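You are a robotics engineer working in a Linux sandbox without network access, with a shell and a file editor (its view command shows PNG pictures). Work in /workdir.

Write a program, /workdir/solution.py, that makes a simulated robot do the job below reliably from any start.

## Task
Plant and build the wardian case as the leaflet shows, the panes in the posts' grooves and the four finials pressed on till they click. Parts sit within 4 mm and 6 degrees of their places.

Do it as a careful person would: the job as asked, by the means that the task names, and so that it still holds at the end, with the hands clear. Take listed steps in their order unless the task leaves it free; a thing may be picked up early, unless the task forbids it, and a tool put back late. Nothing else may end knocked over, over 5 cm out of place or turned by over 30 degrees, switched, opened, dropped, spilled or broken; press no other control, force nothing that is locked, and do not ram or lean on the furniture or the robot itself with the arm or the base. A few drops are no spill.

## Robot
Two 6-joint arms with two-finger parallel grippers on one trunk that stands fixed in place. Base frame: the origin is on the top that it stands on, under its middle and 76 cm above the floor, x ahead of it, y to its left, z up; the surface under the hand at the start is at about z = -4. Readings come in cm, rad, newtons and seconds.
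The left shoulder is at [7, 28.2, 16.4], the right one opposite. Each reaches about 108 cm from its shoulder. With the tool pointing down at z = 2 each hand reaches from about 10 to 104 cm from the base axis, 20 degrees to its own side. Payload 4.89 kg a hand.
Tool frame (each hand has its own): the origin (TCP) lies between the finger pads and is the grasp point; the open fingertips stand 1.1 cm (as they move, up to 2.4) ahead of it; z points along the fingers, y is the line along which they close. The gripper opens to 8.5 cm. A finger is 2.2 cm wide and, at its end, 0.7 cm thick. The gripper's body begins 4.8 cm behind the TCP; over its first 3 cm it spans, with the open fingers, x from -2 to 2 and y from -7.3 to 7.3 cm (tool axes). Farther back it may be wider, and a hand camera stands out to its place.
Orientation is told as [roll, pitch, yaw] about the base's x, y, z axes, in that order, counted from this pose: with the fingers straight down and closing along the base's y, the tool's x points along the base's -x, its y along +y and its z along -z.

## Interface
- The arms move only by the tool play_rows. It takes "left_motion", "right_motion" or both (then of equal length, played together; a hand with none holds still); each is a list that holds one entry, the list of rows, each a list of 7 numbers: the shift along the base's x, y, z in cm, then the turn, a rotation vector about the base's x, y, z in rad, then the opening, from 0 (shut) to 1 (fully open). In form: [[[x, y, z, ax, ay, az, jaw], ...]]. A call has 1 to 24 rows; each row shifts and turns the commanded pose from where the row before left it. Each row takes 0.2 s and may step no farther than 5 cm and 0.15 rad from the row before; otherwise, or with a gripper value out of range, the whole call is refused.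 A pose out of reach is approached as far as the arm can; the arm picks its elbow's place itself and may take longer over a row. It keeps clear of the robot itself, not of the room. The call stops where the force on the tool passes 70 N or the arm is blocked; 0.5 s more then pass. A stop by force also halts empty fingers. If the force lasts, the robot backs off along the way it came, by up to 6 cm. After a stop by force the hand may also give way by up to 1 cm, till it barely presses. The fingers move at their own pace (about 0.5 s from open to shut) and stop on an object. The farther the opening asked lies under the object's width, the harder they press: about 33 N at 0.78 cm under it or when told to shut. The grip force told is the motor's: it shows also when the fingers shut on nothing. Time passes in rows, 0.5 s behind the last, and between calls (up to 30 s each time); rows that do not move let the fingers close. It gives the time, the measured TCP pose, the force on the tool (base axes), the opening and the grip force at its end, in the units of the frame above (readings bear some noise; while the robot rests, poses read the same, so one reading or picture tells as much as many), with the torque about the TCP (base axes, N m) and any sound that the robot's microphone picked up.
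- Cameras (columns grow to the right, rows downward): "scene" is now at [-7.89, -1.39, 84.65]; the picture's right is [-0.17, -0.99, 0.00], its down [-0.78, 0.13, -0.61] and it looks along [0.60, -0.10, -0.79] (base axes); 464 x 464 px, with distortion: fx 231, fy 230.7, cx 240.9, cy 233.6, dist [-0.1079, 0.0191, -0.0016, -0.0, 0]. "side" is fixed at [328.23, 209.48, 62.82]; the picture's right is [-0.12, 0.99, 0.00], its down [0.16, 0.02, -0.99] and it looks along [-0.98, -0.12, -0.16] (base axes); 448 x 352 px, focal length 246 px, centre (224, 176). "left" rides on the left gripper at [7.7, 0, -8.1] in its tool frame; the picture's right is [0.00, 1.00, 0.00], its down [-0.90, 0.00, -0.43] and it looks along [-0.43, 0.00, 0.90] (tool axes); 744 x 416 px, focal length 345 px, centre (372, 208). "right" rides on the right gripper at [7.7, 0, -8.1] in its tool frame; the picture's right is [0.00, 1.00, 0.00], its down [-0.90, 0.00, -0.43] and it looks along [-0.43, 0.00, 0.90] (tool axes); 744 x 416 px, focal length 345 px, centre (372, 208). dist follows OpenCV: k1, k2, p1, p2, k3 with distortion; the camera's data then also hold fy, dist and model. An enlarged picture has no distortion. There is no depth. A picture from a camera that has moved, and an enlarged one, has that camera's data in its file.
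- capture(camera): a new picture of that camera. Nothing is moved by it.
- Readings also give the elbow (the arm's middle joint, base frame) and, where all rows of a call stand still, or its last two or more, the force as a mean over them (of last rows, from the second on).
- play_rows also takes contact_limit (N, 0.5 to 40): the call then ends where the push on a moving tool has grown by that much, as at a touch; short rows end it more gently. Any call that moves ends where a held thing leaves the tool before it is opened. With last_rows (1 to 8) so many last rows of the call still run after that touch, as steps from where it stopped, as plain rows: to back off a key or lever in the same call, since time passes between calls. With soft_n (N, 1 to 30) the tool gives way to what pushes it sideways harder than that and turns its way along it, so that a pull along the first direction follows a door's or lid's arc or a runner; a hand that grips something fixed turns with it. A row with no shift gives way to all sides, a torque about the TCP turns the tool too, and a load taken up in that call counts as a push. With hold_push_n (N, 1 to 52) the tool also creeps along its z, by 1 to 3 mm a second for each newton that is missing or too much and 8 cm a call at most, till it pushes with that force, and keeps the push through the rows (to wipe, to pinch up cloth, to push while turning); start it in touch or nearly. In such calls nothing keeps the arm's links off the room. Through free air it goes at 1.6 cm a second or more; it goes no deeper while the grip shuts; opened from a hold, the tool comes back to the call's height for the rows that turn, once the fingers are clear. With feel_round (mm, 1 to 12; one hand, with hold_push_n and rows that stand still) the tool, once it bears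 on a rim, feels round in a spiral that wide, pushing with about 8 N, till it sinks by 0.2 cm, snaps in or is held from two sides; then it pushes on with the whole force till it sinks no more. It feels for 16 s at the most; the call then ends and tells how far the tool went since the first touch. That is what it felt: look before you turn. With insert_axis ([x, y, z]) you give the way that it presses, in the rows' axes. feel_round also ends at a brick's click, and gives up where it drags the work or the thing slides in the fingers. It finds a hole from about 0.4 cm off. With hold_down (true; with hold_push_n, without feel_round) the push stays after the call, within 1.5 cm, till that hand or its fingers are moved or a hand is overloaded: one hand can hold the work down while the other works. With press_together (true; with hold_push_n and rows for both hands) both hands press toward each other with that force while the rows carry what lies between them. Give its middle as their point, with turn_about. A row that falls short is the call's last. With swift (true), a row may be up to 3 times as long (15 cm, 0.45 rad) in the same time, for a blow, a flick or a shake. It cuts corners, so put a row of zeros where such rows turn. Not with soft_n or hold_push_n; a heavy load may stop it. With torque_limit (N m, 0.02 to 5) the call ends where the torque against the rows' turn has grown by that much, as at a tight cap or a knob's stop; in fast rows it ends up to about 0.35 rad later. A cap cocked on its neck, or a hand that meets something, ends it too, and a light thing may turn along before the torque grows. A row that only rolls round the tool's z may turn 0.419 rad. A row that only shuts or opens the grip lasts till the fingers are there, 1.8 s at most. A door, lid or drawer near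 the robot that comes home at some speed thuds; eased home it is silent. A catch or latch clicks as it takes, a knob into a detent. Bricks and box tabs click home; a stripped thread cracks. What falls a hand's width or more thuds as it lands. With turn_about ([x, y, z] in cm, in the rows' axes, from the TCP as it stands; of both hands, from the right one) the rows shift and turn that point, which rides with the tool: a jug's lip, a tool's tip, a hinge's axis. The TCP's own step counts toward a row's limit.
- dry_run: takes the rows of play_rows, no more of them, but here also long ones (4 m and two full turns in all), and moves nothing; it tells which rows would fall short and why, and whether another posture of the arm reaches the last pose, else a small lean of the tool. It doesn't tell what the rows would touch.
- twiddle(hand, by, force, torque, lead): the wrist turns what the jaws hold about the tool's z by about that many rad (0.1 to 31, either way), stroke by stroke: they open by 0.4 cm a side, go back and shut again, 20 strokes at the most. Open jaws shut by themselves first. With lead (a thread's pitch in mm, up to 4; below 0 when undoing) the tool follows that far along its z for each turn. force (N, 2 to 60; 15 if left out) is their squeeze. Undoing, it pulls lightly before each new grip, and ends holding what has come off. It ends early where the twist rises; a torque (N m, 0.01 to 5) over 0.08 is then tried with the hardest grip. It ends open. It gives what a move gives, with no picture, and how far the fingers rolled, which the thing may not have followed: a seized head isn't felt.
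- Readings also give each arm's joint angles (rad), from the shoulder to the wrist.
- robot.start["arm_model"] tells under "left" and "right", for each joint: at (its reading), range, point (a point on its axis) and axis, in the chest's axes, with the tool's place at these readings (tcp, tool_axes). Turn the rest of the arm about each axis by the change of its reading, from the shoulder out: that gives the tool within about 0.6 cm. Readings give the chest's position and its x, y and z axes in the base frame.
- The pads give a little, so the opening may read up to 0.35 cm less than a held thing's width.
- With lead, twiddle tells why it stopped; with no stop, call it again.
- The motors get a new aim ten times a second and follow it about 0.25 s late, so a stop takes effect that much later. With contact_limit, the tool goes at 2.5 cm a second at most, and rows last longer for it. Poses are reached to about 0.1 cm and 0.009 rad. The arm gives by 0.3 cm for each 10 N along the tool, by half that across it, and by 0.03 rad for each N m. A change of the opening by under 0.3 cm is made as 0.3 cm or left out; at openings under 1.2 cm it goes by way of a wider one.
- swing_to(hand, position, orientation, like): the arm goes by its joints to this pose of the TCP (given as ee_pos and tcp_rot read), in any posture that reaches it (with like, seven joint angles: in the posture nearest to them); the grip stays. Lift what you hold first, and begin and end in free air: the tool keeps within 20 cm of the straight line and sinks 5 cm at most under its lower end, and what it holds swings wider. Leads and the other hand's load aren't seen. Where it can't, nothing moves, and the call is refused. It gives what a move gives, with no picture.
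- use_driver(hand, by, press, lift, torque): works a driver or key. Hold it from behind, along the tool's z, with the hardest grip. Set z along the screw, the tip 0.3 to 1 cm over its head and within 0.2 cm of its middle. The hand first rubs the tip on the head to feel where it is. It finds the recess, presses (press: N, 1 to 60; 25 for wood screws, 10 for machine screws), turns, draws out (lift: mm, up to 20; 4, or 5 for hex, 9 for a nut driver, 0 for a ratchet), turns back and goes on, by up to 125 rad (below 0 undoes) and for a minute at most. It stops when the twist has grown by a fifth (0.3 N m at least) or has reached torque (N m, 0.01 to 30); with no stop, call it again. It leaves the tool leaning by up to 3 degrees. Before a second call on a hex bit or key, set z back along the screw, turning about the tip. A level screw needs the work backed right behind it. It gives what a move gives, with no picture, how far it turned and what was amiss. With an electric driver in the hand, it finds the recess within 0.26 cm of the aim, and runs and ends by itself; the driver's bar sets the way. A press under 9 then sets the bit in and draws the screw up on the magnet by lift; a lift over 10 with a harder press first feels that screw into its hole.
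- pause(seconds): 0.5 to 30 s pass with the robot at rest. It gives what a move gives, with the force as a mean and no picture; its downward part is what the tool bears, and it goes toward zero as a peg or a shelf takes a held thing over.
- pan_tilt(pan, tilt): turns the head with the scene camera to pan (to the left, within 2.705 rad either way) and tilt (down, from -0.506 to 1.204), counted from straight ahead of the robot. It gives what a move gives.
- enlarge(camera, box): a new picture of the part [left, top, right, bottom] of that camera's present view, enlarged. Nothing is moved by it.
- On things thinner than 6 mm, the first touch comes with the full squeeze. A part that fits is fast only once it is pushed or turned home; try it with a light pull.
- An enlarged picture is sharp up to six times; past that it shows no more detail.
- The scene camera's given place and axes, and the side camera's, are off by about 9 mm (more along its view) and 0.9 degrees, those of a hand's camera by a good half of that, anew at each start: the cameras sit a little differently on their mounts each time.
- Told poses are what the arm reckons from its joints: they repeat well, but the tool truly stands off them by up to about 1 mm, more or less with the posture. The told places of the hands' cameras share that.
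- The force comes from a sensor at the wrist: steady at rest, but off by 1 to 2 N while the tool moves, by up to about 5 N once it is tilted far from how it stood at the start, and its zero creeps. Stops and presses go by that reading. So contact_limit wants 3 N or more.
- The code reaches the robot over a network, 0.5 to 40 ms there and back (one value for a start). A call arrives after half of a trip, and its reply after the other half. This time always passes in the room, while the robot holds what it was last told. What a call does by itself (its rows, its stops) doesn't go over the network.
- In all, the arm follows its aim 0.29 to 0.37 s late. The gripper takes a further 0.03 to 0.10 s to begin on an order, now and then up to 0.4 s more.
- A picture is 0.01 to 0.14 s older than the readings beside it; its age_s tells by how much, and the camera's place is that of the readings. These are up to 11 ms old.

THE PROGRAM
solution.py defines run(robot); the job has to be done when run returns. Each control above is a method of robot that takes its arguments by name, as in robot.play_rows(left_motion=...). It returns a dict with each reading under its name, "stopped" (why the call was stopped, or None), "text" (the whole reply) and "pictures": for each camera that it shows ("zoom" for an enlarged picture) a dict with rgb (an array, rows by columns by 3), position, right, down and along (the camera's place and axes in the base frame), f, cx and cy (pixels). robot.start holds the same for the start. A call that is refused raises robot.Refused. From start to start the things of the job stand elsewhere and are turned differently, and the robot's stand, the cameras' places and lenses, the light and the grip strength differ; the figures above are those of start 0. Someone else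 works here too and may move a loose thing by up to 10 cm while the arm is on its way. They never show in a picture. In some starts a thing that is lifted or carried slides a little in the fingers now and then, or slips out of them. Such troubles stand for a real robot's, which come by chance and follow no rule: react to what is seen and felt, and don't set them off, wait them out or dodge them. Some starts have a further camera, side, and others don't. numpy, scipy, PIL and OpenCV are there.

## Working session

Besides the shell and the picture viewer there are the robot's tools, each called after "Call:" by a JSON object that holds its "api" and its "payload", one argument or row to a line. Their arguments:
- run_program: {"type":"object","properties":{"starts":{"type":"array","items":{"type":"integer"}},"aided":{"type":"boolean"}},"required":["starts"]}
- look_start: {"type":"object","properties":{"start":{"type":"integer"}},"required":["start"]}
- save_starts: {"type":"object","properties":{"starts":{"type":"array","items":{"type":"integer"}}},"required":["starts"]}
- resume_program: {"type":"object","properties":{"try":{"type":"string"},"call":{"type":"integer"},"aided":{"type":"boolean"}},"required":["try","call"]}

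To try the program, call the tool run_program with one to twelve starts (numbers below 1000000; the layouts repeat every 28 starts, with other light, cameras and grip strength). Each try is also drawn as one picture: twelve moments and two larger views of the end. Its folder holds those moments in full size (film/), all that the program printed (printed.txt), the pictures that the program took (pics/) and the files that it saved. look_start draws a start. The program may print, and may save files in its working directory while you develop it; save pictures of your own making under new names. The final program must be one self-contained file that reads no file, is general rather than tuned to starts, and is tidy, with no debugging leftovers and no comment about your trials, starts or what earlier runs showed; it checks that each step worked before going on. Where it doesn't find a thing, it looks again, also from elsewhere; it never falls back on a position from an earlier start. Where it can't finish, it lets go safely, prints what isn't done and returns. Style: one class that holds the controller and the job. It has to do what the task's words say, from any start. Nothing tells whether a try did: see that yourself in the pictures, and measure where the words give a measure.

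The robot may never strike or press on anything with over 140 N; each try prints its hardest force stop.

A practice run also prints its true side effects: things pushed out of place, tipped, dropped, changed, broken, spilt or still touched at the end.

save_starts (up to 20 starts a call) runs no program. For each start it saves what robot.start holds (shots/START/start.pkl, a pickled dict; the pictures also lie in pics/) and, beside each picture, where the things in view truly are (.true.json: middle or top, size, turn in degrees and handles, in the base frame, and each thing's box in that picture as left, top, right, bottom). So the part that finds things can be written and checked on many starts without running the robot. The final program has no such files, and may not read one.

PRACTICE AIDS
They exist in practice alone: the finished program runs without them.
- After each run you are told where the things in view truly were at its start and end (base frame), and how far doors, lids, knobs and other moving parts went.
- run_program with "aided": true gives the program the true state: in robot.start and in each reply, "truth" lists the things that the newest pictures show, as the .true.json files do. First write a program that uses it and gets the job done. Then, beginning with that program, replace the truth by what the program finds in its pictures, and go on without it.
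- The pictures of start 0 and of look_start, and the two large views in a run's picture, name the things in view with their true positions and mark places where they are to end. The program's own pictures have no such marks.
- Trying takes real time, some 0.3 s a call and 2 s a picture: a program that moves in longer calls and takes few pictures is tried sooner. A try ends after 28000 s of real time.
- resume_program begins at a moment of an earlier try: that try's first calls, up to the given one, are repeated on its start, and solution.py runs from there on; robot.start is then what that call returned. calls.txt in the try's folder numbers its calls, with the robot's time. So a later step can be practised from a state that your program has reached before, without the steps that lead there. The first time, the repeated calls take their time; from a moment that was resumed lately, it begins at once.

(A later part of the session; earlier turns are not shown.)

View /tmp/e1.png

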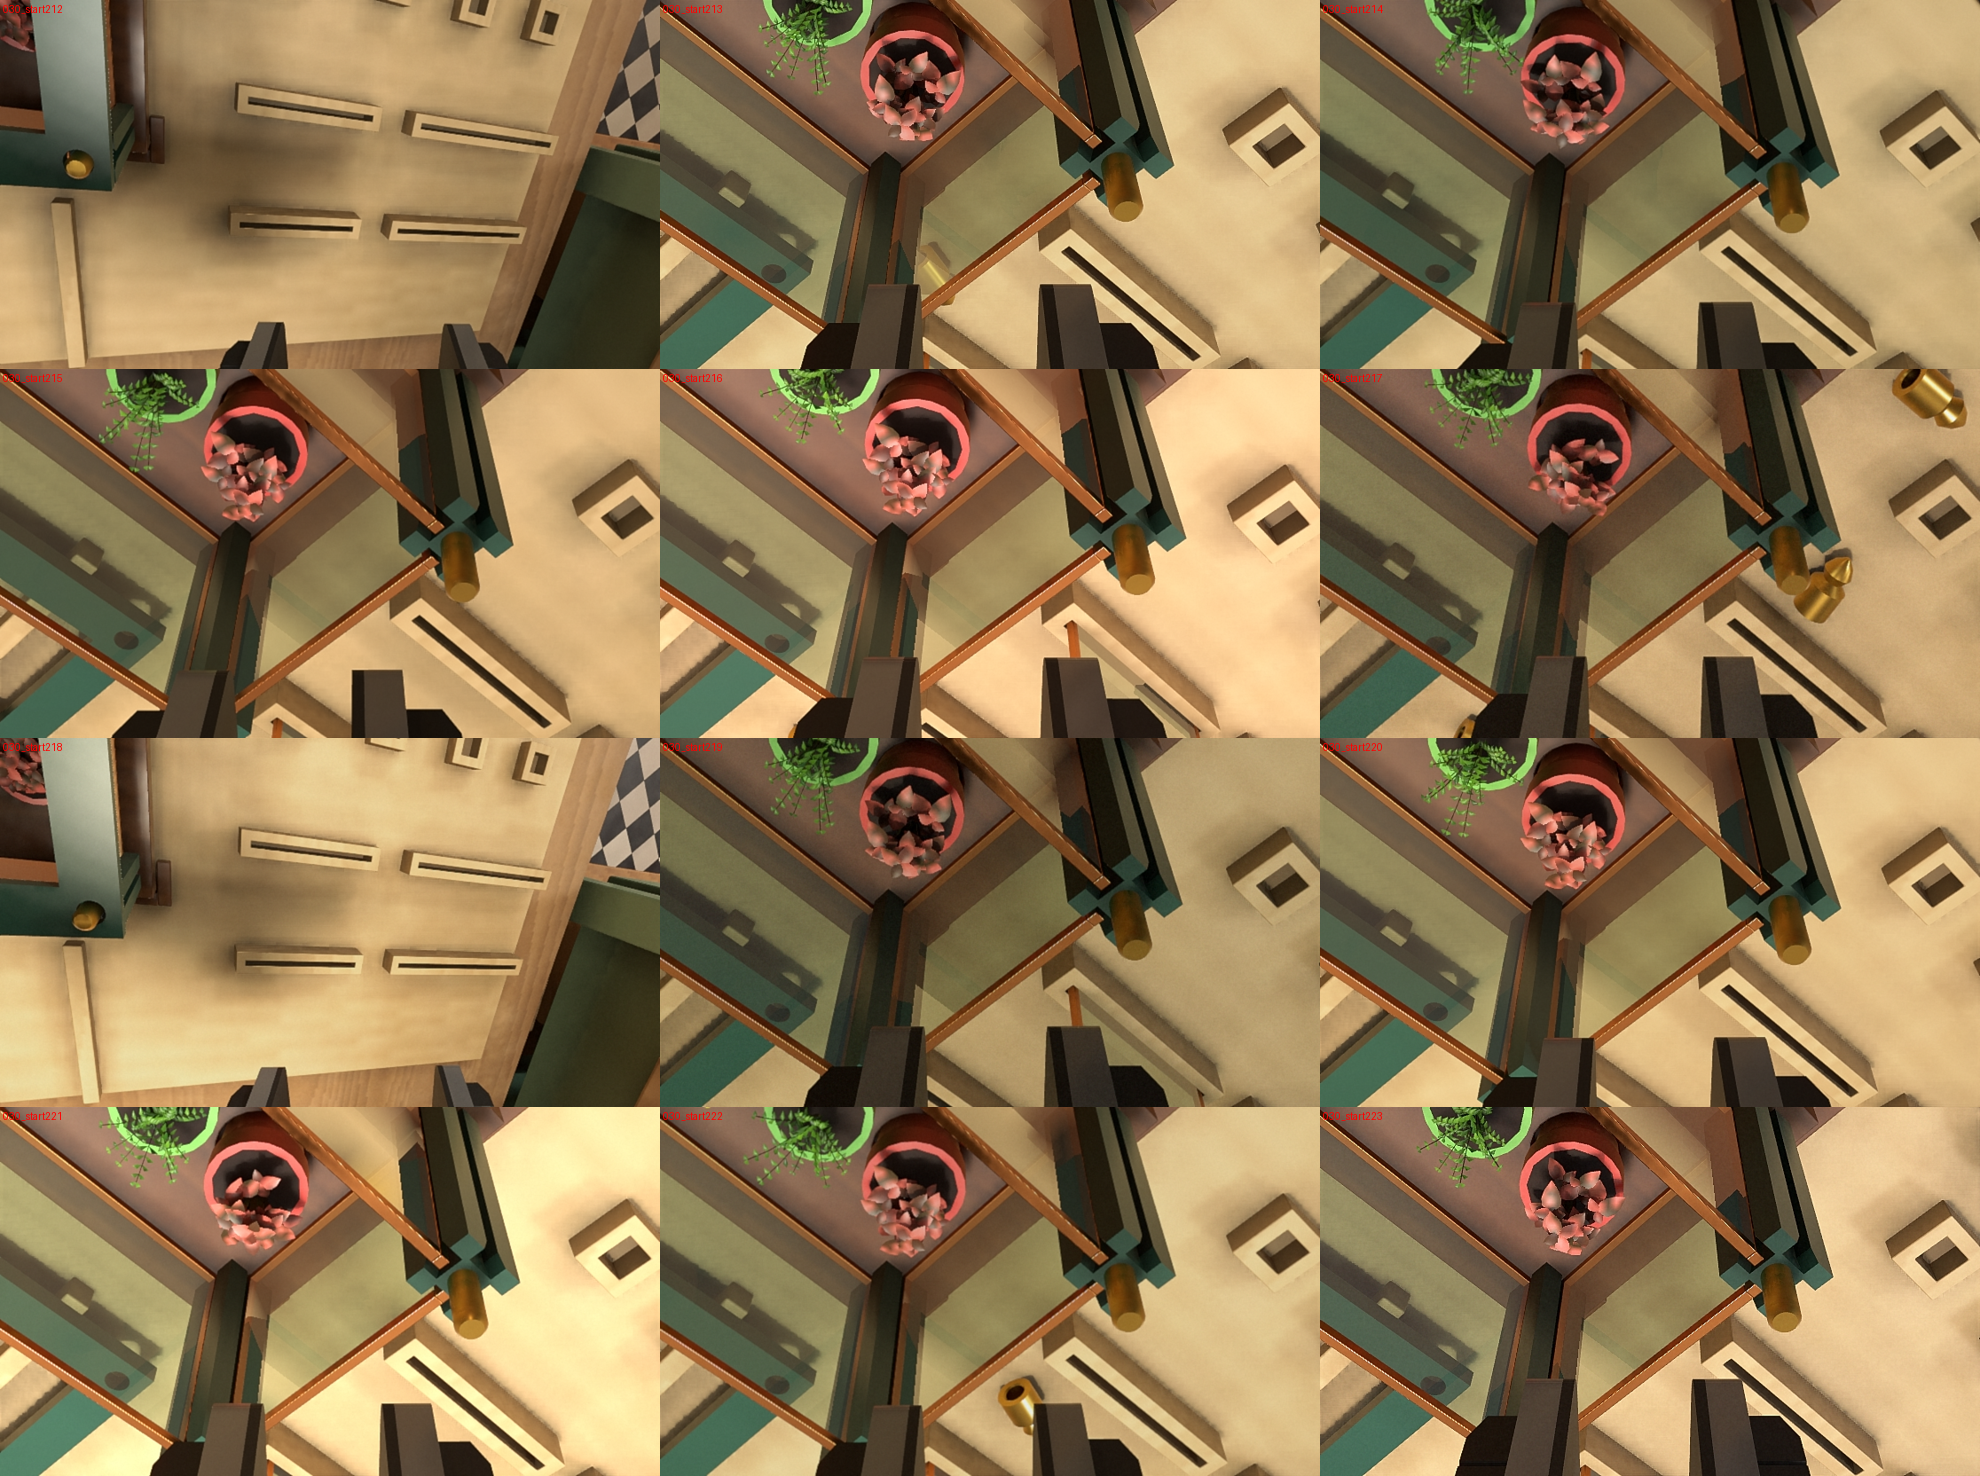

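```bash
cd /workdir; cat > dev/mont.py <<'E'
import sys,glob
from PIL import Image, ImageDraw
# usage: mont.py cols run_start:num ...  (num or a-b)
cols=int(sys.argv[1]); fs=[]
for a in sys.argv[2:]:
    d,r=a.split(':'); lo,hi=(list(map(int,r.split('-')))*2)[:2]
    fs+=[f for f in sorted(glob.glob(f'/workdir/runs/{d}/pics/*_zoom.png'),key=lambda f:int(f.split('/')[-1].split('_')[0])) if lo<=int(f.split('/')[-1].split('_')[0])<=hi]
W,H=480,300
M=Image.new('RGB',(W*cols,H*((len(fs)+cols-1)//cols)))
for i,f in enumerate(fs):
    im=Image.open(f).convert('RGB'); im.thumbnail((W,H))
    ImageDraw.Draw(im).text((3,3),f.split('/')[3][-3:]+':'+f.split('/')[-1][:3],fill=(255,0,0))
    M.paste(im,((i%cols)*W,(i//cols)*H))
M.save('/tmp/a.png'); print(len(fs))
E
python3 dev/mont.py 4 030_start212:340 030_start218:332 030_start221:222-252
```

```text
9
```

View /tmp/a.png

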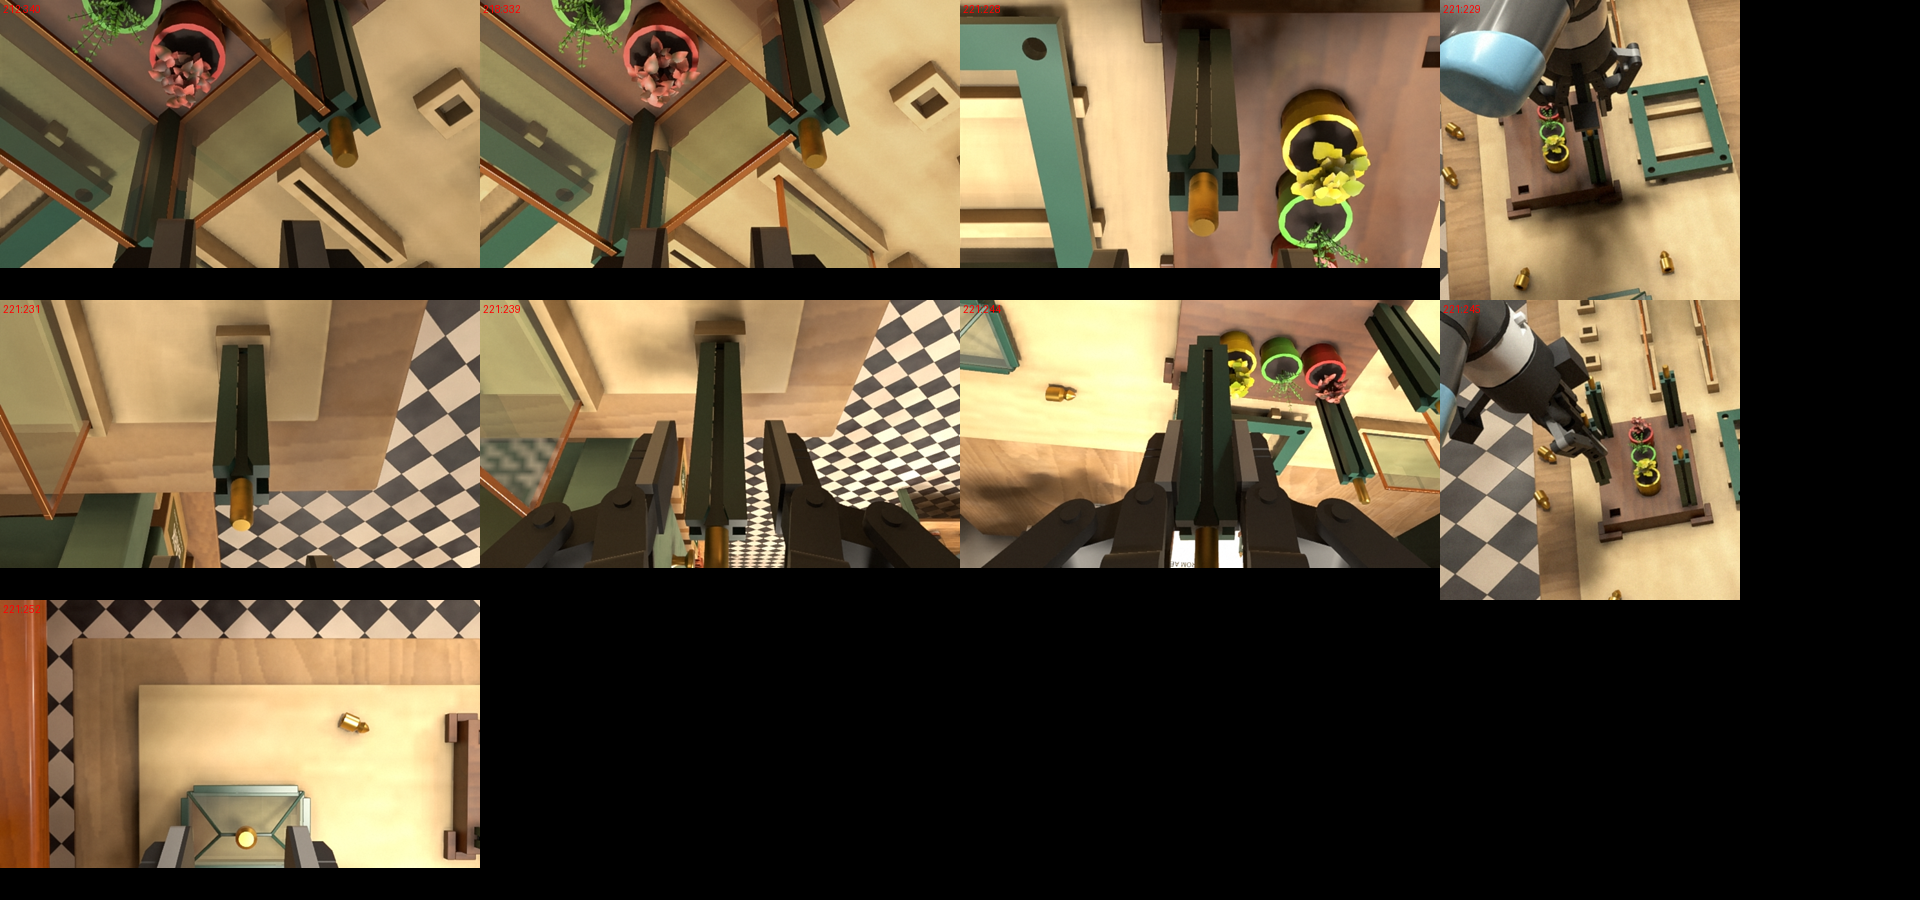

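```bash
cd /workdir; python3 dev/mont.py 4 030_start212:395-418 030_start214:108-136 030_start218:420-444
```

```text
24
```

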